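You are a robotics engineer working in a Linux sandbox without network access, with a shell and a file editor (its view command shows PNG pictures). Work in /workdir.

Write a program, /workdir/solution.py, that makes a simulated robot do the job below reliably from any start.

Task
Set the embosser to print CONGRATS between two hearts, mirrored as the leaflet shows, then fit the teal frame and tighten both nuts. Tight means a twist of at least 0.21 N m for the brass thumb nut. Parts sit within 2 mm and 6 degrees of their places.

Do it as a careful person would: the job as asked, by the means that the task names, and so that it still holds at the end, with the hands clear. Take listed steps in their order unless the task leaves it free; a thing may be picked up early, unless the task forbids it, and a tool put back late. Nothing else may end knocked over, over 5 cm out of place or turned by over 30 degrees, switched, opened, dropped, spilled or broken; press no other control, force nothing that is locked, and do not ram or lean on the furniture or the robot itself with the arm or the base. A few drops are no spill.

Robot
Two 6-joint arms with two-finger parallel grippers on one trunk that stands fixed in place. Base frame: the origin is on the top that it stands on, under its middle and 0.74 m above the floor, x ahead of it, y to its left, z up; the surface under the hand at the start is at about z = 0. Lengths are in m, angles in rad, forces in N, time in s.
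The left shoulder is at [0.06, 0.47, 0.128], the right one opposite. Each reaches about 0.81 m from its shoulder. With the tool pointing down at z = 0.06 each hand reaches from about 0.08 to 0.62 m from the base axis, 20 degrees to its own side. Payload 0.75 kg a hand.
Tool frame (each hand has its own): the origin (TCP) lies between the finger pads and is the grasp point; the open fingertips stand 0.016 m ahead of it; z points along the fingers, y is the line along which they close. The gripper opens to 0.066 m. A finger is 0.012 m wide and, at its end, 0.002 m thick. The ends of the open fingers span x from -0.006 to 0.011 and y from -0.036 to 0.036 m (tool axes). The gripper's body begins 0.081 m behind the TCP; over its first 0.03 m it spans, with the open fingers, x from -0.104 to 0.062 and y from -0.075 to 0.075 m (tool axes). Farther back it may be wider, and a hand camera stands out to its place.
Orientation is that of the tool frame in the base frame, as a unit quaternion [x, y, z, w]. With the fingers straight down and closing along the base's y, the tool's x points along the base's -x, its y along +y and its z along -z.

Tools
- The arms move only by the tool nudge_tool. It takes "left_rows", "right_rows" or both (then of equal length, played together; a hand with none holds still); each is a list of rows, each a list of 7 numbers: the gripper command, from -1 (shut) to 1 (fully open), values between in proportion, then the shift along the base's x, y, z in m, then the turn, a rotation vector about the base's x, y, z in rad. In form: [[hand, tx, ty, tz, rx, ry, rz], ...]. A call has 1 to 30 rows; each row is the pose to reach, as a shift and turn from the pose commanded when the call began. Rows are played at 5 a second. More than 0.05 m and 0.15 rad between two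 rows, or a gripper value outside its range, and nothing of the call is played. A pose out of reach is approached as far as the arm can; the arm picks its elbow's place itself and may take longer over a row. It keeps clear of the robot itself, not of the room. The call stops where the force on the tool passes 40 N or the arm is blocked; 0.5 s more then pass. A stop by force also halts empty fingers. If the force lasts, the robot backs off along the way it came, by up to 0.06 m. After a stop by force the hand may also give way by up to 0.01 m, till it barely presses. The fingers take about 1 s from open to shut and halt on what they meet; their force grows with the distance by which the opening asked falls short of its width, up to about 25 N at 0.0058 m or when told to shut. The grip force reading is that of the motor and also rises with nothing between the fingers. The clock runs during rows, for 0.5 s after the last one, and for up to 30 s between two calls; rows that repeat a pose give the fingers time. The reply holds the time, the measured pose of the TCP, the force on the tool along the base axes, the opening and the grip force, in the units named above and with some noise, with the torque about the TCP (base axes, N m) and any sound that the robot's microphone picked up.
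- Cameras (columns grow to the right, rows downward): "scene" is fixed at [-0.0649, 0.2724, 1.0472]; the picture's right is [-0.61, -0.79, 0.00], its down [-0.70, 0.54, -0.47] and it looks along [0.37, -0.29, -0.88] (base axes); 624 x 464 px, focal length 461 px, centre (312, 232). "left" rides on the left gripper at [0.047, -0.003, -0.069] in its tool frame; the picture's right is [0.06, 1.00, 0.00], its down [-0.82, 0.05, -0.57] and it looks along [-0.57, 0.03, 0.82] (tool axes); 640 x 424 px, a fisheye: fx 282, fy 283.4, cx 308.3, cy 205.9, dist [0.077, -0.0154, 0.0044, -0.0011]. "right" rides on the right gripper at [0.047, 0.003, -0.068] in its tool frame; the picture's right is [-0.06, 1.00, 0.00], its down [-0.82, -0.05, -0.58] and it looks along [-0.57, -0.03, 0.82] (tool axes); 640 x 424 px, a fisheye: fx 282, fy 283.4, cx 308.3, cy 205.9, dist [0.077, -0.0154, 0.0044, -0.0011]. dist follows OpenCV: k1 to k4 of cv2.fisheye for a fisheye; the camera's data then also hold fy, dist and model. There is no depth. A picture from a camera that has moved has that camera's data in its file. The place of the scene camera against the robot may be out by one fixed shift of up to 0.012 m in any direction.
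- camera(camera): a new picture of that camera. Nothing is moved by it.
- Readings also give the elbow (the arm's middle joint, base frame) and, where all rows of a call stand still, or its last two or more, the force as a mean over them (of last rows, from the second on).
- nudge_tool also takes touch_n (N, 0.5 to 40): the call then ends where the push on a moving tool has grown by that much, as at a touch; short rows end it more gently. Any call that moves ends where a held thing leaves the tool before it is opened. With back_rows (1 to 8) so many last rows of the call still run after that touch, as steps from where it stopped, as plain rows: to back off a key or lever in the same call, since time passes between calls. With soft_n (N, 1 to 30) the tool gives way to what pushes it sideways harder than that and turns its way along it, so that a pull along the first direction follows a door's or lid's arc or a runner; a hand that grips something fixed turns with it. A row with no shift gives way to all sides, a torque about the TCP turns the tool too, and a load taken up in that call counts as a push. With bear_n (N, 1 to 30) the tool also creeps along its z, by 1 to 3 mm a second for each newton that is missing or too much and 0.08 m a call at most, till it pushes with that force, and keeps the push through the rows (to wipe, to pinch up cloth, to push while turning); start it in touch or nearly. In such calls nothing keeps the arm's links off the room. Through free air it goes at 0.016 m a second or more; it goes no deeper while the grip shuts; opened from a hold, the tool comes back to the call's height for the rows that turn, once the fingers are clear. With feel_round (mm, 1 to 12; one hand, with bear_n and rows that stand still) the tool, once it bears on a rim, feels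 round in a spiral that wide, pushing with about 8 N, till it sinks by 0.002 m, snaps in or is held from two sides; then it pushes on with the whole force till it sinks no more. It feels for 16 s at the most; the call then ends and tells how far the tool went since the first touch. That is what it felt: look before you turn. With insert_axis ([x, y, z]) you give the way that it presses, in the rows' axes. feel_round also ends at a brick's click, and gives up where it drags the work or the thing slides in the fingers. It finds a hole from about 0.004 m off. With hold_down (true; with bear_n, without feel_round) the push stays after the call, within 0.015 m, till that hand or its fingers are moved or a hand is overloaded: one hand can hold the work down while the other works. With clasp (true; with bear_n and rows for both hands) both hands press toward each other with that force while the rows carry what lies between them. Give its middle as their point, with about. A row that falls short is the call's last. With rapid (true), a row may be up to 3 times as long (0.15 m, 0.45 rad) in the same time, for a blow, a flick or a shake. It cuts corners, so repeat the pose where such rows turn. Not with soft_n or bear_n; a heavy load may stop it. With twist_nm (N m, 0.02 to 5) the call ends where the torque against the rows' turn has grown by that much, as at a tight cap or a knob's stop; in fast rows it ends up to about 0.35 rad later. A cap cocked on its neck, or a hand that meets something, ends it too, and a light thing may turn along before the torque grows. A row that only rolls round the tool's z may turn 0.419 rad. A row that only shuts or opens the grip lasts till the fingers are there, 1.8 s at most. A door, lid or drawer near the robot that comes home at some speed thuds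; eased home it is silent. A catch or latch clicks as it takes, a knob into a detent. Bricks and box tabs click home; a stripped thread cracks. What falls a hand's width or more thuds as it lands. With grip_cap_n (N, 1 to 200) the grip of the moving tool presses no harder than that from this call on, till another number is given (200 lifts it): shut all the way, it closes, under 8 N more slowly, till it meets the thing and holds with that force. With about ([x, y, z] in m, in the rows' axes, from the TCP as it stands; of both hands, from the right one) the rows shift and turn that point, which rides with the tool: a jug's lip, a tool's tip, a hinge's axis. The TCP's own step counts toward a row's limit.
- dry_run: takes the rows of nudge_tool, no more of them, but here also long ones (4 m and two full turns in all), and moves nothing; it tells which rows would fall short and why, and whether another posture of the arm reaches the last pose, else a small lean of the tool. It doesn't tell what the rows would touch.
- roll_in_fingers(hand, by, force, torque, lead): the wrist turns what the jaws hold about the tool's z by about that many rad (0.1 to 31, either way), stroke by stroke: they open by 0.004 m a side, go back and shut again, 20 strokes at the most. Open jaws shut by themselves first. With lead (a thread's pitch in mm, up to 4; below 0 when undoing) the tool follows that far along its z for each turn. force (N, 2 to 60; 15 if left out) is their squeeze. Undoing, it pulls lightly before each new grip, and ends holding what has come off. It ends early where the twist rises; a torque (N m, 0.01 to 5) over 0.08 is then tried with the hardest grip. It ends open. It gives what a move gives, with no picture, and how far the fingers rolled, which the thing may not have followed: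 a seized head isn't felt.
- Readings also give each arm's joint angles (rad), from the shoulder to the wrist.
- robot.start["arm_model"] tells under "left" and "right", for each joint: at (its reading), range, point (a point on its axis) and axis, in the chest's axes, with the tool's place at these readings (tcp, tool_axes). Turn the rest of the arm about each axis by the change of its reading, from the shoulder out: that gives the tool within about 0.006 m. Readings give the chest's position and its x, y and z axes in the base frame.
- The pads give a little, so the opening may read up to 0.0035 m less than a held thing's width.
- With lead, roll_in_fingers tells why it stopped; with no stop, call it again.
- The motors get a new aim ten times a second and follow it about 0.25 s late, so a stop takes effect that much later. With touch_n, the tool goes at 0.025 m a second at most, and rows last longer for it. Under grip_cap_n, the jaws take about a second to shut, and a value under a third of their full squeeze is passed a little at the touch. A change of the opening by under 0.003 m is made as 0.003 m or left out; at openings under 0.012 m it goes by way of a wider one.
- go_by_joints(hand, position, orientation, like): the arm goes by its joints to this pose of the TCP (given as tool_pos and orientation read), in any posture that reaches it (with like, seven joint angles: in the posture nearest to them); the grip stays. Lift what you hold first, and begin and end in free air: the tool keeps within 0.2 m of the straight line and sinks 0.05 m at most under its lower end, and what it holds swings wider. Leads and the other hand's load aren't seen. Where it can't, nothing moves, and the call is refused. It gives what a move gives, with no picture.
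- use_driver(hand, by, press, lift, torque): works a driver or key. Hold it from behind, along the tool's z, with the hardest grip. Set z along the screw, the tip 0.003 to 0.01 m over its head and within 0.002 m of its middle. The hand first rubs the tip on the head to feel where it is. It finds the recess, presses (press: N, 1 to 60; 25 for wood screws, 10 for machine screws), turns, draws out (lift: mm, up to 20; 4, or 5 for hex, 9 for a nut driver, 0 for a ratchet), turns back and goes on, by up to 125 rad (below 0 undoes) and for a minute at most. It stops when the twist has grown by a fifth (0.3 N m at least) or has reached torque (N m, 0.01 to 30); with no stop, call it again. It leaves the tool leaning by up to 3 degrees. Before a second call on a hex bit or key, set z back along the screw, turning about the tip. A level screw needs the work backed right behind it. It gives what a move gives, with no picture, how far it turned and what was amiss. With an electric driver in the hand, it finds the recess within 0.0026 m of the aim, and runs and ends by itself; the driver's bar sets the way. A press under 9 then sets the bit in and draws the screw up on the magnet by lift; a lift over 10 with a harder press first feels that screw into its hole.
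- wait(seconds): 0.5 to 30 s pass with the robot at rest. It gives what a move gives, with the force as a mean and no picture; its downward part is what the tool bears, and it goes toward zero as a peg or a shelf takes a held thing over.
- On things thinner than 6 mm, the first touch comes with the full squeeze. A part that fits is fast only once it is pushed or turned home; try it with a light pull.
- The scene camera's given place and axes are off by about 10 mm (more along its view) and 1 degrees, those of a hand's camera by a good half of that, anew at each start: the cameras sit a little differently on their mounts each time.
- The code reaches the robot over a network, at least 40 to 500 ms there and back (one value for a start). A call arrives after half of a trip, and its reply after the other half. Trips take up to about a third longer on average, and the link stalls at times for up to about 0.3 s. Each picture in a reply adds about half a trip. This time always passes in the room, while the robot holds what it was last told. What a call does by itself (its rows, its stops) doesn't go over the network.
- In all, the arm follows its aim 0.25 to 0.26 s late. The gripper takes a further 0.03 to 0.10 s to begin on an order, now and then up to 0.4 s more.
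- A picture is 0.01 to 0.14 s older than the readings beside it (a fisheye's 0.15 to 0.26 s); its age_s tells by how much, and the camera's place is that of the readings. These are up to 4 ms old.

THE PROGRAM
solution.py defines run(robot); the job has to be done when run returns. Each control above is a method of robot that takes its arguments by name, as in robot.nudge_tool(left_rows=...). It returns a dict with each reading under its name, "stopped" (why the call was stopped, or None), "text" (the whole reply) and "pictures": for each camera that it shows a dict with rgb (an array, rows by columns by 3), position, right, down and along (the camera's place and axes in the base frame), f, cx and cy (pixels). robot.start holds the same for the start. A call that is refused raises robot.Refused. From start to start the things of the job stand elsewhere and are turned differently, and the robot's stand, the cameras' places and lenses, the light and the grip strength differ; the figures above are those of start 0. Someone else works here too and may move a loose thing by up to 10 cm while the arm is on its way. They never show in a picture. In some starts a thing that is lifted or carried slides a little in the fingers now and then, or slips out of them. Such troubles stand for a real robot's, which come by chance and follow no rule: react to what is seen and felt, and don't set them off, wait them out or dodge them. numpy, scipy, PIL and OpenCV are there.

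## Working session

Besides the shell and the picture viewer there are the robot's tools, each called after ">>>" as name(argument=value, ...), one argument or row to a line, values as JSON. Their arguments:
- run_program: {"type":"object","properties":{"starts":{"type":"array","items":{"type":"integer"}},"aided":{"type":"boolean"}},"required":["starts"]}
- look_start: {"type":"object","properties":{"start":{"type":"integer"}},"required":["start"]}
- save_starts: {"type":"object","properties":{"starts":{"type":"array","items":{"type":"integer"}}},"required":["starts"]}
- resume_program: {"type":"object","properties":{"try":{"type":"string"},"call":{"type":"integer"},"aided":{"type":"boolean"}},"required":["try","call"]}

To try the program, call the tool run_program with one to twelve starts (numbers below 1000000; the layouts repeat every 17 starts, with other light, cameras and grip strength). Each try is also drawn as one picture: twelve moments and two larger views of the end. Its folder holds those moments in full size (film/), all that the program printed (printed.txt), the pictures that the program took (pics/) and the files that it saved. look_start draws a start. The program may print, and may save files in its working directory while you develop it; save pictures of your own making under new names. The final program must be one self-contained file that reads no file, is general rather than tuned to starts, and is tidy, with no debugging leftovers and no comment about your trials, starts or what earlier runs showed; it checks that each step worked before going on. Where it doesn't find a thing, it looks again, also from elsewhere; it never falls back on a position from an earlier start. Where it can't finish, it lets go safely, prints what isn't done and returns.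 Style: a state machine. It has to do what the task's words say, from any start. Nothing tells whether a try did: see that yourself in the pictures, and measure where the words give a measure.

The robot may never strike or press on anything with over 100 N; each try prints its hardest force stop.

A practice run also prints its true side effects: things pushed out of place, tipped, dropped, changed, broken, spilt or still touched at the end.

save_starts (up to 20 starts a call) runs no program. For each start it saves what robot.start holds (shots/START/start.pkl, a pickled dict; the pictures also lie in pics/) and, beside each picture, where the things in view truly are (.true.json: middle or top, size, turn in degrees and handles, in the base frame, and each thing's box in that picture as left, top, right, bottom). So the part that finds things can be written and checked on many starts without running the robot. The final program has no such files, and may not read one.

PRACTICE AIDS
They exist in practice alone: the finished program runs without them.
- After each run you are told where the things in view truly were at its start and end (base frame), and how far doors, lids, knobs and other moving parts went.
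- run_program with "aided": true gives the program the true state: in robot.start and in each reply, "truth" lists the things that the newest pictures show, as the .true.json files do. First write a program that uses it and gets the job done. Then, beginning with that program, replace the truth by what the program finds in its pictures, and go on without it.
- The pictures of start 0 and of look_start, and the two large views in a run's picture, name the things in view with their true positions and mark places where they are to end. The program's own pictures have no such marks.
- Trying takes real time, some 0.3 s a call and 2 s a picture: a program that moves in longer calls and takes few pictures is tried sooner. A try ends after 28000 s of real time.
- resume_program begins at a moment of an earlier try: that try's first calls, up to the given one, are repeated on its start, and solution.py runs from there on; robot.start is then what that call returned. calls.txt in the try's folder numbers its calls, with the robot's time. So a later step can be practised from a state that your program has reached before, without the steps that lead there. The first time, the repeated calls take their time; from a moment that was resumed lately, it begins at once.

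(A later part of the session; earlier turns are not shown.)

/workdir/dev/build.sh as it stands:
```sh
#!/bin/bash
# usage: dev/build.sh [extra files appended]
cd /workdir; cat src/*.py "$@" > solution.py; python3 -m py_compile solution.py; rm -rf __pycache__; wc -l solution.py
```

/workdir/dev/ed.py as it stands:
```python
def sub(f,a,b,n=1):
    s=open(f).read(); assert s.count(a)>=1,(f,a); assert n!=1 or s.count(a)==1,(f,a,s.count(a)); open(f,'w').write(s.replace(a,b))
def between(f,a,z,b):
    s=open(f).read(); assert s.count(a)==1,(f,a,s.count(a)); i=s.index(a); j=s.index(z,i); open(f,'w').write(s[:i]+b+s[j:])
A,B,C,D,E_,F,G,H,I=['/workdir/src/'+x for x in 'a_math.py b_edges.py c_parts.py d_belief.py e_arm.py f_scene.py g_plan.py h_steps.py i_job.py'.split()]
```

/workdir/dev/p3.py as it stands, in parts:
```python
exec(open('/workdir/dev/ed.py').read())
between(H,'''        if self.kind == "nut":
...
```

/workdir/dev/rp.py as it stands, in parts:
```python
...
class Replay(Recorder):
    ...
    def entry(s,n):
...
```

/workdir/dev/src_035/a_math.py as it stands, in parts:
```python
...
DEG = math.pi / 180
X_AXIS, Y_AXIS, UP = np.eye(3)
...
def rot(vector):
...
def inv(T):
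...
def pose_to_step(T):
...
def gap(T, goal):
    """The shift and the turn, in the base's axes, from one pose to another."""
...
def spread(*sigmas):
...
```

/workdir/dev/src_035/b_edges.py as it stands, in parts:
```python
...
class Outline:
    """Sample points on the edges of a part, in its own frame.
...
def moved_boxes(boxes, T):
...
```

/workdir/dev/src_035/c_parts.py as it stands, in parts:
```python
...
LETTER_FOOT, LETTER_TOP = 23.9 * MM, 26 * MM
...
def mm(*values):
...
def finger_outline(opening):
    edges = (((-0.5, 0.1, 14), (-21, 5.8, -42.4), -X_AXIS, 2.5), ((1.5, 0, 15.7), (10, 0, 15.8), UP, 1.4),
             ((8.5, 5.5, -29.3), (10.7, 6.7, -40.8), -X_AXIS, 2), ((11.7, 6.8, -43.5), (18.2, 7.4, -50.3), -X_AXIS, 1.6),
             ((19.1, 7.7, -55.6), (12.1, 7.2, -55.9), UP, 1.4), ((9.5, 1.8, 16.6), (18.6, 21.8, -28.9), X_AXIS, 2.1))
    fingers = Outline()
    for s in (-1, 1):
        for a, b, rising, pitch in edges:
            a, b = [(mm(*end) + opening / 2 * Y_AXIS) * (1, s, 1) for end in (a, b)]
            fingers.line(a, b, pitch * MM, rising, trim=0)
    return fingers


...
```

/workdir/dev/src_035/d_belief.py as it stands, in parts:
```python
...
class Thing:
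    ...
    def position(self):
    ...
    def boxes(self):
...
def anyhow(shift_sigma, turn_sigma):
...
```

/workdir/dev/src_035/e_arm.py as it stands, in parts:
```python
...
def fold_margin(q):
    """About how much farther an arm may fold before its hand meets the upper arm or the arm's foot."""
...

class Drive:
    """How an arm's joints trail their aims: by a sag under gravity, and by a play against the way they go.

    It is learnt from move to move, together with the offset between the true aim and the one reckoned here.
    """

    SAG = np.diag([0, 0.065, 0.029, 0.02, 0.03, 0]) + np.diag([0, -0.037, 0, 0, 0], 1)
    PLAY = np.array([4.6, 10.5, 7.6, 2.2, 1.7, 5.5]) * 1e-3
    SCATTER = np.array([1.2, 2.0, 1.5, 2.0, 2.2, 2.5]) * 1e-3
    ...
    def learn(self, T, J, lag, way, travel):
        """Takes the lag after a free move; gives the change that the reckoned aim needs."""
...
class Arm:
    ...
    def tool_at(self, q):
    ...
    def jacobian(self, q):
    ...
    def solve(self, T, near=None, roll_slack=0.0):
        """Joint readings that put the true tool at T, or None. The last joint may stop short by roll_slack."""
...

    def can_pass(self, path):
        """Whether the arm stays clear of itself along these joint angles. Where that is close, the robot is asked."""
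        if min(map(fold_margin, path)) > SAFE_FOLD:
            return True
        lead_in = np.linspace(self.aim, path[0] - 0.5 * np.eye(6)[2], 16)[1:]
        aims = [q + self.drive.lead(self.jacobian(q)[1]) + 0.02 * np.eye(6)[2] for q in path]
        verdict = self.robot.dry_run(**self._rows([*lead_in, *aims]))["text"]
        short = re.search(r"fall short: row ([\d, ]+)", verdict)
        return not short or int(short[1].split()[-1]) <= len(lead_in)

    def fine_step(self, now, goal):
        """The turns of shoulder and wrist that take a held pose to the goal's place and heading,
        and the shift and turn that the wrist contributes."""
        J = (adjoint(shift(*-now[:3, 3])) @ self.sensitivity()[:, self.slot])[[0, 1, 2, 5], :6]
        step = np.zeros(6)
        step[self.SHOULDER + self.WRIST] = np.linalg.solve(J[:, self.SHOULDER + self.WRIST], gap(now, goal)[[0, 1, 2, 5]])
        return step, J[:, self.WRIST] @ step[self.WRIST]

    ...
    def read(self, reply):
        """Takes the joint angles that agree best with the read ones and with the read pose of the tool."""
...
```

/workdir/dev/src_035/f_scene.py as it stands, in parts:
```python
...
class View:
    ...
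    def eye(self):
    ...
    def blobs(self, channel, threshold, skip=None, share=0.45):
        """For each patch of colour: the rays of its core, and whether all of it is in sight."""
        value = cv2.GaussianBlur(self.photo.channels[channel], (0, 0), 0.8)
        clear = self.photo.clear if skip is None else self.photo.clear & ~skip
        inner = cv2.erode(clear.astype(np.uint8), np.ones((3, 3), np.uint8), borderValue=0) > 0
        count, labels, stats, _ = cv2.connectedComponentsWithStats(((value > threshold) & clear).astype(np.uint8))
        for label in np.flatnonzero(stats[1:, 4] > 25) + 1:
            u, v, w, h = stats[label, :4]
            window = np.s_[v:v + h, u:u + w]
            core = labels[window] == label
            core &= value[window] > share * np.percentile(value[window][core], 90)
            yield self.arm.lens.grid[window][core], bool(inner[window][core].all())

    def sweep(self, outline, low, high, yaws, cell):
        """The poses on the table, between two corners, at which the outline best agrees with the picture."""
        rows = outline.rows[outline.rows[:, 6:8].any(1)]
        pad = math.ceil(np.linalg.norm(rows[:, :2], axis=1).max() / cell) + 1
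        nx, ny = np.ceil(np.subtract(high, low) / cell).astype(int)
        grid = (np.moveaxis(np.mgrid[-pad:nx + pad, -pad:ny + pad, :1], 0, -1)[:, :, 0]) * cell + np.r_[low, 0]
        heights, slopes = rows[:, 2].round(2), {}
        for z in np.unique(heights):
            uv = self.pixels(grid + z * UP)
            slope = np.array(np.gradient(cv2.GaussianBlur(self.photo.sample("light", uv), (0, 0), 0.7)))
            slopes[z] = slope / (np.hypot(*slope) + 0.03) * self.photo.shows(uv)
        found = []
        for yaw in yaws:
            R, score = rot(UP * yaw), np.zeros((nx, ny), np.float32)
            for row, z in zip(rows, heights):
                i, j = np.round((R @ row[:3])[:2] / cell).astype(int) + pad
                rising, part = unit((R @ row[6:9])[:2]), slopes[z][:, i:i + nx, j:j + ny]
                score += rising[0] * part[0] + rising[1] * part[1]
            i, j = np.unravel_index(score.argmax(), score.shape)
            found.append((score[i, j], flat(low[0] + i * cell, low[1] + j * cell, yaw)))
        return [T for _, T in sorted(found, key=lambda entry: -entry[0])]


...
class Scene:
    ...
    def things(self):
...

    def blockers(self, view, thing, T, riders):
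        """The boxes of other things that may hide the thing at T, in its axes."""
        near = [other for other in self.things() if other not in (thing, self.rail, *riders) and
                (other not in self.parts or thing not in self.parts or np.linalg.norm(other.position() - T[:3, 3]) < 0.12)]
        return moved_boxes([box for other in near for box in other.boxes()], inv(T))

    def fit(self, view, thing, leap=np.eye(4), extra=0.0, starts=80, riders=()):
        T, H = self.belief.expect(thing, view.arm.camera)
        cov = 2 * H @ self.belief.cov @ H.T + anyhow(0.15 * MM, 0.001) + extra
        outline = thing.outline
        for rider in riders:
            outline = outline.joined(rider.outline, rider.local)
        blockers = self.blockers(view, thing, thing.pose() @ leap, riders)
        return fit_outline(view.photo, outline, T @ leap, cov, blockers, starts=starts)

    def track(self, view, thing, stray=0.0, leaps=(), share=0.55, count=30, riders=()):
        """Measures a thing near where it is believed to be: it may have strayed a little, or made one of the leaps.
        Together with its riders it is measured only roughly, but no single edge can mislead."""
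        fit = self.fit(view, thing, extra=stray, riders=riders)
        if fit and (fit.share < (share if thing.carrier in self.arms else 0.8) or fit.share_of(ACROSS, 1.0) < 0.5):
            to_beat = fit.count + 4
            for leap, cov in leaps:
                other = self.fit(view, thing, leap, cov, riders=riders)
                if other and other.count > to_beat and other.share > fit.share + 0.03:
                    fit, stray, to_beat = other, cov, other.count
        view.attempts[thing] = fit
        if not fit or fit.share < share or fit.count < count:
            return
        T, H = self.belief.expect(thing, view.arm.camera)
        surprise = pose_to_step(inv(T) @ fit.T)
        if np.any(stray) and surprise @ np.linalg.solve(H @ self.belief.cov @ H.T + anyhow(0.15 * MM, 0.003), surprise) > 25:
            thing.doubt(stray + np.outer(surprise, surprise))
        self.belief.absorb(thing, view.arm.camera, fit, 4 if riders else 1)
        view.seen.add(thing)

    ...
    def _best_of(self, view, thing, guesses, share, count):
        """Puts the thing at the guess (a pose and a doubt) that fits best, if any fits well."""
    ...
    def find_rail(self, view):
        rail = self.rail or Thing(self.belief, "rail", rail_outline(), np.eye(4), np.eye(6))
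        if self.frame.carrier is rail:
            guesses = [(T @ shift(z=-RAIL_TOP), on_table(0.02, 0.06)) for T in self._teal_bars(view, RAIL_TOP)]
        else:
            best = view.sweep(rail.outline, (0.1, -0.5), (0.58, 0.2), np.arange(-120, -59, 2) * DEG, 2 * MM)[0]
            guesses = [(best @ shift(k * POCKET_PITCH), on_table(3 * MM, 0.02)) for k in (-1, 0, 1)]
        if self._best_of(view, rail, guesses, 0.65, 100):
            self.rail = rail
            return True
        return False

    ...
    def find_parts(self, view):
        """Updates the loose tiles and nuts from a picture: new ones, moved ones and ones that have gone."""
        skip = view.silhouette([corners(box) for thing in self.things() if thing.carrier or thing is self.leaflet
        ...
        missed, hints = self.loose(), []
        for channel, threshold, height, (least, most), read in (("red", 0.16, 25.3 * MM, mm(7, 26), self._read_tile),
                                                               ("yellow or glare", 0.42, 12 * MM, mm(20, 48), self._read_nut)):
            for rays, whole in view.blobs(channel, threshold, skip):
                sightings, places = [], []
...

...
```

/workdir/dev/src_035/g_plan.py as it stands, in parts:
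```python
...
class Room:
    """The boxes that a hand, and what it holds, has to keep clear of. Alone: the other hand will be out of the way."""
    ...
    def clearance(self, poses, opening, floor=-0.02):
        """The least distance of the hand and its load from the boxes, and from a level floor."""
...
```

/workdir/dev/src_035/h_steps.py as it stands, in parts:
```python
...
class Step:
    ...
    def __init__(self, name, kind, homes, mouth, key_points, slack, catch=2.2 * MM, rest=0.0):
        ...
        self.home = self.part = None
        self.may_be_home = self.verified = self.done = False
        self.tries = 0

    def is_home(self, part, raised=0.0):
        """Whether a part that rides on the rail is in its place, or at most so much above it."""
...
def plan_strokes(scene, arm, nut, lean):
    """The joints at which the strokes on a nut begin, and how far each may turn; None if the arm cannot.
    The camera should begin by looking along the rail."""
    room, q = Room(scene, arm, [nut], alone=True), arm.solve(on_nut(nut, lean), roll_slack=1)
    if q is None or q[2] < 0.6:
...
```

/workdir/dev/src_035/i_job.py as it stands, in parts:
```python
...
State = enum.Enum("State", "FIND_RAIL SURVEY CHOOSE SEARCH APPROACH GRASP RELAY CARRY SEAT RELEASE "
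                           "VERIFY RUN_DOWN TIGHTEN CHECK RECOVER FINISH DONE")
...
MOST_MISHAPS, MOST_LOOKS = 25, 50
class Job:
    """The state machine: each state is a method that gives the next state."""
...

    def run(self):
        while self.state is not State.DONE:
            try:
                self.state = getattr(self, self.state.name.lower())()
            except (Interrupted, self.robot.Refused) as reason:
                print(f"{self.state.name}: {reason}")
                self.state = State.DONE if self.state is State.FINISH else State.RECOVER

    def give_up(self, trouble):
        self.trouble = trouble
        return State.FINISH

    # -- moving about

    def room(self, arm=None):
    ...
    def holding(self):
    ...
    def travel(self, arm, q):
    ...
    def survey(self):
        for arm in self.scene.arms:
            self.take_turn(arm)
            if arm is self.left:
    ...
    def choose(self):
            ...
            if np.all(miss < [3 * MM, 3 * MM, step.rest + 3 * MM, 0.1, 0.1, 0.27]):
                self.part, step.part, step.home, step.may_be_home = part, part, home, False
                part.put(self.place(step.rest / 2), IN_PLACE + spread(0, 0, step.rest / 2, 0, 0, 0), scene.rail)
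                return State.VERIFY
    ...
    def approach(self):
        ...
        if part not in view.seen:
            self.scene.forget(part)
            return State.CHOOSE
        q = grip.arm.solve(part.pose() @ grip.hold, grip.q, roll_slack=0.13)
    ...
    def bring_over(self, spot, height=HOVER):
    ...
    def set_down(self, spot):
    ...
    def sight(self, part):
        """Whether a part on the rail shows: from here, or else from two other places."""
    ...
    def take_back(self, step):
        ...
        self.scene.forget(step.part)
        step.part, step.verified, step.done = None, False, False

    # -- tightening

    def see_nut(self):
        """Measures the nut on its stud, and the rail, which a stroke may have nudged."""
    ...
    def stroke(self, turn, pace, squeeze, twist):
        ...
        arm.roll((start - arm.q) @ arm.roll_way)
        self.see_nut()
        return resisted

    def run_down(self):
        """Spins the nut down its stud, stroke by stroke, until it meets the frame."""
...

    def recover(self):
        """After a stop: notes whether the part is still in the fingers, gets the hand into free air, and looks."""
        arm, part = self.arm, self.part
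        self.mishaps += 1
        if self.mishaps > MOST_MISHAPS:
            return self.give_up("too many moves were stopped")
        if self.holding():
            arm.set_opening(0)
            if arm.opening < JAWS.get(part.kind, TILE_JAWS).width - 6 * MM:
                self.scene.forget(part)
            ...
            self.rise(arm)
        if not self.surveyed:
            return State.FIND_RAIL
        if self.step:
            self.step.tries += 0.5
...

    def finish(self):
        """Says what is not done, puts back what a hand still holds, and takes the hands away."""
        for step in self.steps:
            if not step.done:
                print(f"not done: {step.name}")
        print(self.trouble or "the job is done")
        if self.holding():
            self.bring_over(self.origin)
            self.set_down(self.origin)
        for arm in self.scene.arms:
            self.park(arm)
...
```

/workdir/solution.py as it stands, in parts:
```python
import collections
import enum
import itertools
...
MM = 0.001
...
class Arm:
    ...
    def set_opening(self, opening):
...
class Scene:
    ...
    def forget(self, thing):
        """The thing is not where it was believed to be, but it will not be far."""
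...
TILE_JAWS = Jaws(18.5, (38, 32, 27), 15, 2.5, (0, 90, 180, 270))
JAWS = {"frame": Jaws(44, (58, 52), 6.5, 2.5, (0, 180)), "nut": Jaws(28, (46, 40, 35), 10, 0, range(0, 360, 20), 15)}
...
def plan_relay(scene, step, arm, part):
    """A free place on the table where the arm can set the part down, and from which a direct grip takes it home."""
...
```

View /workdir/dev/a.png

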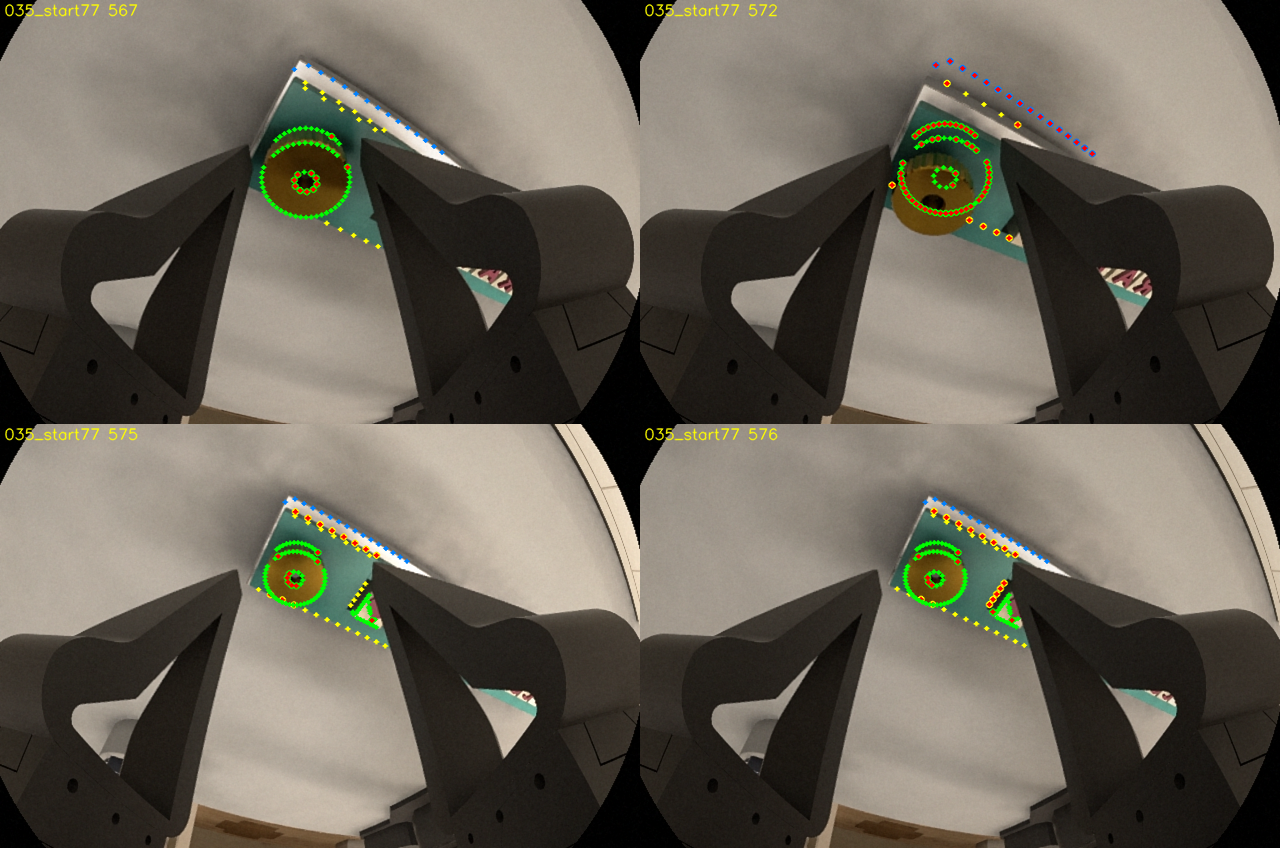

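```bash
cd /workdir; cat > dev/p4.py <<'E'
exec(open('/workdir/dev/ed.py').read())
sub(H,'room, q = Room(scene, arm, [nut], alone=True), arm.solve','room, q = Room(scene, arm, [nut, scene.frame], alone=True), arm.solve')
E
python3 dev/p4.py; cat > dev/summ.py <<'E'
import sys,re,glob,collections
for run in sorted(glob.glob(f'/workdir/runs/{sys.argv[1]}_*')):
    L=open(run+'/trace.txt').read().split('\n'); c=collections.Counter(); cur=None; pics=0; seats=[]; tight=[]; downs=[]
    blocks=[]
    for l in L:
        m=re.match(r'(\d+) t=(\d+) (\w+) (.*) (\w+)$',l)
        if m: blocks.append([m[3],m[4],m[5],[]]); c[m[3]]+=1
        elif blocks: blocks[-1][3].append(l)
    seats=''.join(str(min(sum(' pic ' in l for l in b[3]),9)) for b in blocks if b[0]=='seat')
    turns=max([sum(' turn ' in l for l in b[3]) for b in blocks if b[0]=='seat'] or [0])
    tight=[(b[2][0],sum('stroke' in l for l in b[3])) for b in blocks if b[0]=='tighten']
    downs=[sum('stroke' in l for l in b[3]) for b in blocks if b[0]=='run_down']
    print(run.split('_')[-1],'find',c['find_rail'],'search',c['search'],'appr',c['approach'],'grasp',c['grasp'],'relay',c['relay'],'seatpics',seats,'maxturns',turns,'down',downs,'tight',tight,'stops',[l.strip()[5:45] for l in L if 'STOP' in l])
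E
python3 dev/summ.py 035; python3 dev/summ.py 033 | cut -c1-170; grep -h "  grip " runs/035_*/trace.txt | awk '{for(i=1;i<=NF;i++) if($i=="cost" && $(i+1)>14) print}' | cut -c1-150 | head -20
```

```text
start68 find 1 search 2 appr 20 grasp 18 relay 5 seatpics 1111121321322 maxturns 13 down [14, 15] tight [('r', 10), ('l', 8)] stops []
start69 find 1 search 0 appr 14 grasp 14 relay 0 seatpics 1331111121922 maxturns 24 down [14, 14] tight [('r', 8), ('l', 8)] stops ['the fingers did not close on the part fo']
start71 find 1 search 1 appr 16 grasp 15 relay 2 seatpics 1214112121623 maxturns 21 down [14, 14] tight [('r', 8), ('l', 8)] stops []
start72 find 1 search 0 appr 16 grasp 16 relay 3 seatpics 1112111131322 maxturns 15 down [14, 14] tight [('r', 9), ('l', 9)] stops []
start73 find 1 search 0 appr 14 grasp 13 relay 0 seatpics 1111111111225 maxturns 8 down [14, 16] tight [('r', 8), ('r', 8)] stops []
start74 find 1 search 0 appr 15 grasp 14 relay 1 seatpics 1111111111323 maxturns 10 down [14, 16] tight [('r', 8), ('r', 8)] stops []
start76 find 1 search 0 appr 13 grasp 13 relay 0 seatpics 1131221112422 maxturns 16 down [14, 15] tight [('r', 8), ('l', 8)] stops []
start77 find 1 search 1 appr 16 grasp 15 relay 2 seatpics 1111111111222 maxturns 7 down [14, 15, 0] tight [('r', 9), ('r', 5)] stops ['the nut does not show on its stud']
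start79 find 1 search 1 appr 17 grasp 16 relay 3 seatpics 1111211114838 maxturns 16 down [14, 14] tight [('r', 8), ('l', 8)] stops []
start81 find 1 search 1 appr 16 grasp 15 relay 2 seatpics 1111111121332 maxturns 16 down [14, 15] tight [('r', 8), ('l', 8)] stops []
start82 find 1 search 0 appr 16 grasp 16 relay 3 seatpics 1111211111323 maxturns 9 down [14, 14] tight [('r', 8), ('l', 8)] stops []
start84 find 1 search 0 appr 17 grasp 16 relay 3 seatpics 1111111121223 maxturns 10 down [14, 15] tight [('r', 8), ('r', 8)] stops []
start51 find 1 search 0 appr 27 grasp 19 relay 5 seatpics 1111111111222 maxturns 8 down [14, 14] tight [('r', 8), ('l', 8)] stops ['the right arm fell short', 'the right 
start52 find 1 search 0 appr 13 grasp 13 relay 0 seatpics 1311211132322 maxturns 23 down [14, 14] tight [('r', 8), ('l', 8)] stops []
start55 find 1 search 0 appr 11 grasp 11 relay 7 seatpics  maxturns 0 down [] tight [] stops ['the fingers did not close on the part fo', 'the fingers did not close on th
start56 find 1 search 0 appr 14 grasp 13 relay 0 seatpics 1111111121223 maxturns 9 down [14, 15] tight [('r', 8), ('r', 8)] stops []
start58 find 1 search 0 appr 15 grasp 15 relay 2 seatpics 1111111212222 maxturns 7 down [14, 16] tight [('r', 10), ('r', 12)] stops []
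start60 find 1 search 0 appr 15 grasp 15 relay 2 seatpics 1111111112222 maxturns 12 down [14, 15] tight [('r', 10), ('r', 8)] stops []
start61 find 1 search 2 appr 17 grasp 16 relay 3 seatpics 1111112511929 maxturns 28 down [13, 14] tight [('r', 8), ('l', 8)] stops []
start62 find 1 search 0 appr 14 grasp 14 relay 1 seatpics 1111111111222 maxturns 6 down [15, 15] tight [('r', 8), ('l', 8)] stops []
start63 find 1 search 0 appr 14 grasp 14 relay 1 seatpics 1111133111222 maxturns 15 down [14, 15] tight [('r', 8), ('l', 8)] stops []
start65 find 1 search 1 appr 17 grasp 16 relay 3 seatpics 1113113211322 maxturns 16 down [14, 14] tight [('r', 8), ('l', 8)] stops []
start66 find 1 search 0 appr 15 grasp 15 relay 2 seatpics 1111111111223 maxturns 12 down [14, 15] tight [('r', 8), ('r', 8)] stops []
start67 find 1 search 0 appr 17 grasp 16 relay 3 seatpics 1111111131223 maxturns 14 down [14, 16] tight [('r', 8), ('r', 8)] stops []
   grip left [240.3 227.1  -0. ] direct False cost 15.5 open 0.038 q [1.21, 0.07, 2.27, -0.55, 0.83, 1.93] cpu 1.7
   grip right [ 165.1 -337.2   -0. ] direct False cost 15.3 open 0.038 q [0.88, -0.04, 2.43, 0.03, 1.13, 0.04] cpu 0.6
   grip right [ 161.9 -390.3   -0.1] direct False cost 21.9 open 0.038 q [0.86, -0.01, 2.49, -0.1, 1.23, -0.1] cpu 0.7
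   grip left [94.9 10.1 -0. ] direct False cost 15.3 open 0.038 q [1.4, 0.74, 1.18, 0.22, 1.51, 0.57] cpu 1.3
   grip right [ 115.2 -335.9   -0. ] direct False cost 18.5 open 0.038 q [1.34, 0.15, 2.35, -0.1, 1.37, -0.08] cpu 0.8
   grip left [422.4 166.9   0. ] direct False cost 15.5 open 0.038 q [0.64, 0.82, 1.03, 0.12, 1.64, 0.46] cpu 1.3
   grip right [ 617.  -418.1   -0. ] direct False cost 15.3 open 0.038 q [-0.02, 0.7, 1.25, 0.36, 1.05, 1.88] cpu 1.0
   grip right [ 146.2 -367.6   -0. ] direct False cost 20.2 open 0.038 q [0.8, 0.13, 2.38, 0.07, 1.37, 0.07] cpu 0.8
   grip right [ 212.8 -474.7   -0. ] direct False cost 18.4 open 0.038 q [0.16, 0.05, 2.41, -0.12, 1.27, -0.13] cpu 0.8
   grip left [585.8 174.7  -0. ] direct False cost 30.0 open 0.046 q [0.64, 0.97, 0.74, -0.36, 1.35, 1.37] cpu 7.2
   grip right [ 20.4 -97.7   0. ] direct False cost 15.8 open 0.038 q [1.41, 0.23, 2.04, 0.63, 0.91, -1.8] cpu 2.0
   grip right [ 203.1 -449.1   -0. ] direct False cost 18.6 open 0.038 q [0.19, 0.15, 2.34, 0.05, 1.39, -0.06] cpu 0.8
   grip right [ 159.9 -357.1   -0.1] direct False cost 17.4 open 0.038 q [0.77, 0.06, 2.39, -0.0, 1.28, 0.09] cpu 0.8
   grip left [459.  140.3   0. ] direct False cost 14.1 open 0.038 q [0.7, 0.82, 0.97, -0.09, 1.6, 2.67] cpu 1.2
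```

```bash
cd /workdir; awk '/seat the frame/{f=1} /release the frame/{f=0} f' runs/035_start69/trace.txt | sed 's/parts.*held/held/; s/[A-Z♥]:[0-9]*\/[0-9]*!* //g' | cut -c1-150;  awk '/seat the left nut/{f=1} /release the left nut/{f=0} f' runs/035_start79/trace.txt | sed 's/parts.*held/held/; s/[A-Z♥]:[0-9]*\/[0-9]*!* //g' | cut -c1-150
```

```text
313 t=662 seat the frame right
   pic 315 right frame:79/79 held [-1.3  0.  -0.5  0.9 -3.5 -1.5]
   turn 316 [ 1.6 -5.4 -1.6] got [ 0.5 -0.2  1.6 -1.7 -6.1  1. ] at [-0.2  0.6 26.3  4.2  3.6 -0.8]
   turn 317 [18.7] got [ 0.1 12.5  0.1  1.  -6.5 -0.2] at [-0.7  0.6 20.8  0.5 -1.1 -1. ]
   pic 318 right frame:79/79 held [-1.3  0.  -0.5  0.9 -5.6 -1.6]
   turn 319 [8.7] got [-0.9  1.   0.   1.3  1.8  0.6] at [ 0.   0.5 20.4 -2.  -1.7 -3.3]
   pic 320 right frame:79/79 held [-1.3  0.  -0.5  1.2 -7.6 -1.6]
   turn 321 [-12.5] got [ -0.1 -10.    0.8  -1.2  -0.2   0.2] at [-0.5  1.1 24.7  3.3  8.2 -2.5]
   pic 323 right frame:79/79 held [-1.3  0.  -0.5  1.5 -8.8 -1.5]
   turn 324 [-5.6 -3.5  8.2] got [ 0.5  0.4 -2.6 -3.5 -5.4 10.7] at [-2.   0.3 25.9  9.7  7.1 -2.8]
   turn 325 [-3.4  5.5 -1.5] got [-0.  -0.   0.1 -4.6  0.4 -0.5] at [-1.5  1.  25.9 13.2  4.7 -0.5]
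   turn 326 [ 1.2  4.9 -1.1] got [-0.3  0.4  0.1 -1.2 10.   0.1] at [ 0.7  0.3 25.7  9.3 -5.  -0.6]
   turn 327 [ 3.  -5.1 -1.7] got [ 0.1 -0.2  0.3  1.7 -0.  -1.4] at [ 0.6 -0.1 25.7  7.8 -4.3  0.2]
   turn 328 [ 1.1 -5.5 -0.2] got [ 0.6 -0.8  0.2  0.6 -4.9  0.1] at [-0.6  0.1 26.   9.9  0.9  0.4]
   turn 329 [17.1] got [-0.7 12.1 -1.2  1.6 -3.3 -0.6] at [-0.7  0.1 20.9  4.9 -5.1 -0.4]
   pic 330 right frame:79/79 held [ -1.3   0.   -0.4   1.5 -12.5  -1.5]
   turn 331 [9.2] got [-0.4  1.2 -0.4 -0.5  1.9 -0.1] at [-0.   0.2 20.4  3.7 -4.4 -0.7]
   pic 332 right frame:79/79 held [ -1.2   0.   -0.4   1.4 -15.6  -1.4]
   turn 333 [-12.2] got [  0.3 -11.1  -0.2  -1.1  -4.9   0.3] at [-1.9  1.2 25.4 12.  12.7 -0.1]
   pic 335 right frame:79/79 held [ -1.2   0.   -0.4   1.4 -17.2  -1.3]
   turn 336 [ 2.1 -7.8 -1.9] got [-0.3  0.1 -1.3  1.  -7.2 -2.1] at [-0.7  0.5 26.   6.5  8.4  0.3]
   turn 337 [19.6] got [ 0.2 11.6 -1.6  1.6 -3.9 -0.8] at [-1.3  0.3 21.3  2.3  3.9  0.6]
   pic 338 right frame:79/79 held [ -1.3   0.   -0.6   1.6 -16.7  -1.3]
   turn 339 [11.2] got [ 0.2  0.7 -0.7 -0.5  1.   0.2] at [-1.1  0.3 21.3  1.7  2.7  0.3]
   pic 340 right frame:79/79 held [ -1.3  -0.   -0.6   1.5 -16.8  -1.3]
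   turn 341 [-9.1] got [-0.6 -3.2 -0.4 -0.3  3.7 -0.2] at [-0.7  0.4 23.   2.   3.4 -0.2]
   pic 343 right frame:79/79 held [ -1.3  -0.   -0.6   1.5 -16.6  -1.3]
   turn 344 [-1.9 -4.1  1.2] got [-0.2 -0.5 -0.7 -2.  -5.4  0.2] at [-0.6  0.9 24.7  3.4  2.5  0.8]
   turn 345 [14.7] got [-0.1 10.5  0.2 -0.1 -0.  -0.1] at [ 0.3  0.5 20.  -1.5 -6.9  0.7]
   pic 346 right frame:79/79 held [ -1.2  -0.   -0.3   1.4 -21.7  -1.3]
   turn 347 [7.] got [-0.3  1.1 -0.4  0.3  1.8 -0.2] at [ 0.9  0.2 19.3 -3.6 -5.   0.1]
   pic 348 right frame:79/79 held [ -1.2  -0.   -0.3   1.5 -25.3  -1.2]
494 t=1100 seat the left nut left
   pic 496 left rail:25/86 frame:74/87 nut:52/60 held [-0.8 -1.2  1.1 -0.3  0.2 -0. ]
   turn 497 [-0.4  3.2  0.1] got [-0.3  0.8  1.8 -2.  -1.8  0.1] at [-0.5  1.4 16.1  6.4  1.9 -2.7]
   turn 498 [ 2.3  3.  -0.7] got [ 0.5 -1.1  0.9  4.6  3.5  0.9] at [ 0.7  0.5 16.4  3.3 -2.5 -1. ]
   turn 499 [-3.5 -1.4  1. ] got [-0.3  0.3 -0.2 -4.8 -7.4 -0.8] at [-0.5  2.2 16.3 10.7  2.2 -3. ]
   turn 500 [ 1.9  6.3 -0.6] got [-0.1 -0.7  1.6 -2.4  7.3 -0.3] at [-1.   0.1 16.2  2.6  4.5 -3.9]
   turn 501 [ 4.5 -2.8 -1.2] got [-0.  -0.4 -0.1  4.6 -4.7  0. ] at [-0.1  1.2 16.5  7.9  0.1 -2.6]
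   turn 502 [17.3] got [ 0.2  9.3  0.7  0.8 -2.8 -0.1] at [ 0.3  0.8 11.6  0.8 -0.7 -2.8]
   pic 503 left rail:31/82 frame:69/82 nut:52/60 held [-0.7 -1.2  1.   0.2 -1.  -0. ]
   turn 504 [11.] got [-0.1  1.1  0.7 -2.9  0.5  0.3] at [-0.3  0.5 11.  -2.1  3.4 -2.8]
   pic 505 left rail:27/80 frame:65/84 nut:53/60 held [-0.7 -1.2  0.9 -0.  -1.7 -0. ]
   turn 506 [-9.8] got [-0.2 -3.3 -0.  -0.6  6.6  0.1] at [-0.6 -0.8 12.7 -5.7  4.7 -2.6]
   pic 508 left rail:37/86 frame:72/83 nut:53/60 held [-0.7 -1.1  1.   1.8 -2.5 -0. ]
   turn 509 [14.3] got [ 0.3  6.3 -0.2 -2.  -7.1  0.3] at [ 0.   1.6 11.8 -2.4  3.9 -1.8]
   pic 510 left rail:33/83 frame:71/83 nut:51/60 held [-0.6 -1.1  1.   3.5 -3.  -0. ]
   turn 511 [11.5] got [ 0.1  0.3  0.4 -1.8  2.   0.3] at [-0.5  1.  11.7 -6.7  6.2 -2.2]
   pic 512 left rail:36/83 frame:68/83 nut:51/60 held [-0.6 -1.   1.   4.8 -4.2 -0. ]
   turn 513 [-8.5] got [ 0.2 -5.4 -0.1 -2.  -4.7 -0.3] at [-0.9  2.6 14.5  2.1  9.4 -3.2]
   pic 515 left rail:28/82 frame:70/84 nut:52/60 held [-0.6 -1.   0.9  6.3 -4.7 -0. ]
   turn 516 [-3.7  3.3  1. ] got [-0.3 -1.4  1.8 -0.3 -4.4 -0.1] at [ 0.6  1.5 14.7  5.   2.1 -0.1]
   turn 517 [-2.7  5.6  0.7] got [ 0.3  0.4  0.7 -4.3  2.9 -0.5] at [-0.2  0.6 14.2  1.   6.2 -2.3]
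   turn 518 [12.9] got [ 0.2 10.6  1.5 -3.  -1.1  0.4] at [-0.6 -0.6  8.5 -9.9  9.  -3.2]
   pic 519 left rail:28/76 frame:66/84 nut:54/60 held [-0.6 -1.   0.9  7.4 -5.7 -0. ]
```

```bash
cd /workdir; cat > dev/p5.py <<'E'
exec(open('/workdir/dev/ed.py').read())
sub(A,'import collections\n','''"""Sets the embosser to print CONGRATS between two hearts, fits its frame and tightens both nuts.

The hand cameras find the parts by fitting their outlines to the pictures. One Kalman filter keeps the poses of the
parts together with the errors of the arms and of the camera mounts. The state machine in Job takes one part at a time:

    FIND_RAIL > SURVEY > CHOOSE > APPROACH > GRASP > CARRY > SEAT > RELEASE > VERIFY    each tile, the frame, each nut
                                > RUN_DOWN > TIGHTEN                                    each nut, once it is on its stud
                                > CHECK                                                 before the frame, and at the end

SEARCH looks for a part that is missing, RELAY sets a part down for a better grip, RECOVER follows a move that
was stopped, and FINISH takes the hands away.
"""

import collections
''')
between(I,'    def run(self):','    def give_up(','''    def run(self):
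        while self.state is not State.DONE:
            try:
                self.state = getattr(self, self.state.name.lower())()
            except (Interrupted, self.robot.Refused, np.linalg.LinAlgError) as reason:
                print(f"{self.state.name}: {reason}")
                self.mishaps += 1
                self.state = State.RECOVER if self.mishaps < MOST_MISHAPS + 5 else State.DONE
        for step in self.steps:
            if not step.done:
                print(f"not done: {step.name}")
        print(self.trouble or "the job is done")

''')
between(I,'    def recover(self):','            self.scene.forget(part)\n        if not self.holding():','''    def recover(self):
        """After a stop: notes whether the part is still in the fingers, gets the hand into free air, and looks."""
        arm, part = self.arm, self.part
        if self.mishaps > MOST_MISHAPS:
            self.trouble = self.trouble or "too many moves were stopped"
        if self.holding():
            arm.set_opening(0)
            if arm.opening < JAWS.get(part.kind, TILE_JAWS).width - 6 * MM:
    ''')
sub(I,'''        if not self.surveyed:
            return State.FIND_RAIL
        if self.step:''','''        if self.trouble:
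            return State.FINISH
        if not self.surveyed:
            return State.FIND_RAIL
        if self.step:''')
between(I,'    def finish(self):','        for arm in self.scene.arms:\n            self.park','''    def finish(self):
        """Puts down what a hand still holds, where it came from or else at a free place, and takes the hands away."""
        if self.holding():
            spot, self.origin = self.origin, None
            if spot is None:
                spot = plan_relay(self.scene, self.step, self.arm, self.part)
            if spot is not None:
                self.bring_over(spot)
                self.set_down(spot)
''')
E
python3 dev/p5.py; sed -n '/def recover/,$p' src/i_job.py; dev/build.sh; cat > dev/unused.py <<'E'
import ast,re,collections
s=open('/workdir/solution.py').read(); t=ast.parse(s)
names=collections.Counter(re.findall(r'\w+',s))
for n in ast.walk(t):
    if isinstance(n,(ast.FunctionDef,ast.ClassDef)) and names[n.name]<2 and names[n.name.upper()]<1: print('unused',n.name)
    if isinstance(n,ast.Name) and isinstance(n.ctx,ast.Store) and names[n.id]<2: print('unused var',n.id,n.lineno)
    if isinstance(n,ast.Attribute) and isinstance(n.ctx,ast.Store) and len(re.findall(r'\.'+n.attr+r'\b',s))<2: print('unused attr',n.attr,n.lineno)
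    if isinstance(n,ast.FunctionDef):
        loads={m.id for m in ast.walk(n) if isinstance(m,ast.Name) and isinstance(m.ctx,ast.Load)}
        for m in ast.walk(n):
            if isinstance(m,ast.Name) and isinstance(m.ctx,ast.Store) and m.id not in loads and m.id!='_': print('unused local',n.name,m.id)
        for a in n.args.args:
            if a.arg not in loads and a.arg!='self': print('unused arg',n.name,a.arg)
print([(i+1,len(l)) for i,l in enumerate(s.split('\n')) if len(l)>120])
E
python3 dev/unused.py
```

```text
    def recover(self):
        """After a stop: notes whether the part is still in the fingers, gets the hand into free air, and looks."""
        arm, part = self.arm, self.part
        if self.mishaps > MOST_MISHAPS:
            self.trouble = self.trouble or "too many moves were stopped"
        if self.holding():
            arm.set_opening(0)
            if arm.opening < JAWS.get(part.kind, TILE_JAWS).width - 6 * MM:
                self.scene.forget(part)
        if not self.holding():
            arm.set_opening(max(arm.opening, self.grip.opening if self.grip else FULL_OPENING))
        if arm.pose()[2, 3] < 0.09:
            self.rise(arm)
        if self.trouble:
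            return State.FINISH
        if not self.surveyed:
            return State.FIND_RAIL
        if self.step:
            self.step.tries += 0.5
        self.scene.observe(arm)
        return State.CHOOSE

    def finish(self):
        """Puts down what a hand still holds, where it came from or else at a free place, and takes the hands away."""
        if self.holding():
            spot, self.origin = self.origin, None
            if spot is None:
                spot = plan_relay(self.scene, self.step, self.arm, self.part)
            if spot is not None:
                self.bring_over(spot)
                self.set_down(spot)
        for arm in self.scene.arms:
            self.park(arm)
        return State.DONE
2133 solution.py
unused local blobs count
unused arg blockers view
[(409, 121), (611, 126), (738, 129), (757, 122), (835, 121), (1089, 123), (1116, 125), (1195, 121), (1261, 127), (1427, 128), (1949, 122), (2085, 123)]
```

```bash
cd /workdir; for n in 409 611 738 757 835 1089 1116 1195 1261 1427 1949 2085; do sed -n "${n}p" solution.py; done
```

```text
             ((8.5, 5.5, -29.3), (10.7, 6.7, -40.8), -X_AXIS, 2), ((11.7, 6.8, -43.5), (18.2, 7.4, -50.3), -X_AXIS, 1.6),
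    return min(2.99 - 0.3 * q[4] - 0.06 * (across + abs(q[3])), 2.85 - 0.15 * q[1] - 0.28 * q[4] - 0.04 * across, 2.77) - q[2]
        if q[2] < self.STRAIGHT_ELBOW or fold_margin(allowed) < -0.08 or np.any(np.abs(q - allowed) > np.eye(6)[5] * roll_slack):
        step[self.SHOULDER + self.WRIST] = np.linalg.solve(J[:, self.SHOULDER + self.WRIST], gap(now, goal)[[0, 1, 2, 5]])
            self.aim += self.drive.learn(*self.jacobian(self.q), self.aim - self.q, way * (travel > 0.004), travel.sum())
                (other not in self.parts or thing not in self.parts or np.linalg.norm(other.position() - T[:3, 3]) < 0.12)]
        if np.any(stray) and surprise @ np.linalg.solve(H @ self.belief.cov @ H.T + anyhow(0.15 * MM, 0.003), surprise) > 25:
        best = view.sweep(leaflet.outline, (behind, -0.45), (behind + 0.15, 0.15), np.arange(-102, -77, 2) * DEG, 4 * MM)
                                                               ("yellow or glare", 0.42, 12 * MM, mm(20, 48), self._read_nut)):
            return min(self.clearance([arm.tool_at(q) for q in path], opening, LETTER_TOP), *(fold_margin(q) / 8 for q in path))
            offset = 0.25 * MM * max(attempt - 1, 0) ** 0.7 * np.array([math.cos(2.4 * attempt), math.sin(2.4 * attempt)])
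        amiss = [step for step in placed if not ((step.part in seen or self.sight(step.part)) and step.is_home(step.part))]
```

```bash
cd /workdir; cat > dev/p6.py <<'E'
exec(open('/workdir/dev/ed.py').read())
between(C,'    edges = (((-0.5, 0.1, 14)','    fingers = Outline()','''    edges = (((-0.5, 0.1, 14), (-21, 5.8, -42.4), -X_AXIS, 2.5),       # both ends, the light side, the pitch
             ((1.5, 0, 15.7), (10, 0, 15.8), UP, 1.4),
             ((8.5, 5.5, -29.3), (10.7, 6.7, -40.8), -X_AXIS, 2),
             ((11.7, 6.8, -43.5), (18.2, 7.4, -50.3), -X_AXIS, 1.6),
             ((19.1, 7.7, -55.6), (12.1, 7.2, -55.9), UP, 1.4),
             ((9.5, 1.8, 16.6), (18.6, 21.8, -28.9), X_AXIS, 2.1))
''')
between(E_,'    return min(2.99 - 0.3','class Drive:','''    at_upper_arm = min(2.99 - 0.3 * q[4] - 0.06 * (across + abs(q[3])), 2.77)
    at_foot = 2.85 - 0.15 * q[1] - 0.28 * q[4] - 0.04 * across
    return min(at_upper_arm, at_foot) - q[2]


''')
between(E_,'        if q[2] < self.STRAIGHT_ELBOW or','    def can_pass','''        in_range = np.all(np.abs(q - allowed) <= np.eye(6)[5] * roll_slack)
        return allowed if in_range and q[2] >= self.STRAIGHT_ELBOW and fold_margin(allowed) > -0.08 else None

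''')
sub(E_,'''        step = np.zeros(6)
        step[self.SHOULDER + self.WRIST] = np.linalg.solve(J[:, self.SHOULDER + self.WRIST], gap(now, goal)[[0, 1, 2, 5]])
''','''        step, joints = np.zeros(6), self.SHOULDER + self.WRIST
        step[joints] = np.linalg.solve(J[:, joints], gap(now, goal)[[0, 1, 2, 5]])
''')
sub(E_,'''            self.aim += self.drive.learn(*self.jacobian(self.q), self.aim - self.q, way * (travel > 0.004), travel.sum())
''','''            way = way * (travel > 0.004)
            self.aim += self.drive.learn(*self.jacobian(self.q), self.aim - self.q, way, travel.sum())
''')
between(F,'    def blockers(self','    def fit(self','''    def blockers(self, thing, T, riders):
        """The boxes of other things that may hide the thing at T, in its axes."""
        others = [other for other in self.things() if other not in (thing, self.rail, *riders)]
        if thing in self.parts:
            others = [other for other in others
                      if other not in self.parts or np.linalg.norm(other.position() - T[:3, 3]) < 0.12]
        return moved_boxes([box for other in others for box in other.boxes()], inv(T))

''')
sub(F,'self.blockers(view, thing,','self.blockers(thing,')
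sub(F,'''        surprise = pose_to_step(inv(T) @ fit.T)
        if np.any(stray) and surprise @ np.linalg.solve(H @ self.belief.cov @ H.T + anyhow(0.15 * MM, 0.003), surprise) > 25:
''','''        surprise, expected = pose_to_step(inv(T) @ fit.T), H @ self.belief.cov @ H.T + anyhow(0.15 * MM, 0.003)
        if np.any(stray) and surprise @ np.linalg.solve(expected, surprise) > 25:
''')
sub(F,'''        best = view.sweep(leaflet.outline, (behind, -0.45), (behind + 0.15, 0.15), np.arange(-102, -77, 2) * DEG, 4 * MM)
        if self._best_of(view, leaflet, [(best[0], spread(''','''        yaws = np.arange(-102, -77, 2) * DEG
        best = view.sweep(leaflet.outline, (behind, -0.45), (behind + 0.15, 0.15), yaws, 4 * MM)
        if self._best_of(view, leaflet, [(best, spread(''')
sub(F,'np.arange(-120, -59, 2) * DEG, 2 * MM)[0]','np.arange(-120, -59, 2) * DEG, 2 * MM)')
sub(F,'        return [T for _, T in sorted(found, key=lambda entry: -entry[0])]','        return max(found, key=lambda entry: entry[0])[1]')
sub(F,'"""The poses on the table, between two corners, at which','"""The pose on the table, between two corners, at which')
sub(F,'''        for channel, threshold, height, (least, most), read in (("red", 0.16, 25.3 * MM, mm(7, 26), self._read_tile),
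                                                               ("yellow or glare", 0.42, 12 * MM, mm(20, 48), self._read_nut)):
''','''        letters = "red", 0.16, 25.3 * MM, mm(7, 26), self._read_tile
        nuts = "yellow or glare", 0.42, 12 * MM, mm(20, 48), self._read_nut
        for channel, threshold, height, (least, most), read in (letters, nuts):
''')
sub(F,'        count, labels, stats, _ = cv2.conn','        _, labels, stats, _ = cv2.conn')
sub(G,'''            return min(self.clearance([arm.tool_at(q) for q in path], opening, LETTER_TOP), *(fold_margin(q) / 8 for q in path))
''','''            around = self.clearance([arm.tool_at(q) for q in path], opening, LETTER_TOP)
            return min(around, min(map(fold_margin, path)) / 8)
''')
sub(I,'''            offset = 0.25 * MM * max(attempt - 1, 0) ** 0.7 * np.array([math.cos(2.4 * attempt), math.sin(2.4 * attempt)])
''','''            offset = rot(UP * 2.4 * attempt)[:2, 0] * 0.25 * MM * max(attempt - 1, 0) ** 0.7       # on a spiral
''')
sub(I,'''        amiss = [step for step in placed if not ((step.part in seen or self.sight(step.part)) and step.is_home(step.part))]
''','''        amiss = [step for step in placed
                 if not ((step.part in seen or self.sight(step.part)) and step.is_home(step.part))]
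''')
# a nut that has been turned is never pulled at
sub(H,'self.may_be_home = self.verified = self.done = False','self.may_be_home = self.verified = self.screwed = self.done = False')
sub(I,'''                self.part, step.part, step.home, step.may_be_home = part, part, home, False
''','''                self.part, step.part, step.home = part, part, home
                step.may_be_home = step.screwed         # a nut on its thread must not be lifted off again
''')
sub(I,'''        step.part, step.verified, step.done = None, False, False
''','''        step.part, step.verified, step.done = None, False, False
        step.tries += 0.5
''')
sub(I,'''        self.see_nut()
        resisted = False
''','''        self.see_nut()
        step.may_be_home = step.screwed = True
        resisted = False
''')
E
python3 dev/p6.py; dev/build.sh; python3 dev/unused.py; cat >> dev/rec.py <<'E'
_load_job2 = load_job
def load_job(*a):
    job = _load_job2(*a)
    for s in job.steps: s.__dict__.setdefault("screwed", False)
    return job
E
cat > dev/t68.py <<'E'
exec(open('/workdir/dev/rp.py').read().split("if __name__")[0])
R=Replay('035_start77'); job=load_job('/workdir/runs/035_start77',576,R)
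for arm in job.scene.arms: print(plan_strokes(job.scene,arm,job.part,np.eye(4)))
# replay the beginning of a run through the changed code
R=Replay('035_start76',stop=120); job=Job(R)
try: job.run()
except Done: print('ok',R.n,job.state,[s.done for s in job.steps])
E
python3 dev/t68.py
```

```text
2147 solution.py
[]
(array([ 1.1,  0.6,  1.3,  0. ,  1.2, -2.9]), 3.0)
(array([ 1.1,  0.8,  0.9, -0. ,  1.4,  0.1]), 3.0)
ok 121 State.RELEASE [True, True, True, False, False, False, False, False, False, False, False, False, False]
```

```bash
cd /workdir; rm -rf dev/src_036; cp -r src dev/src_036; dev/build.sh dev/rec.py
```

```text
2237 solution.py
```

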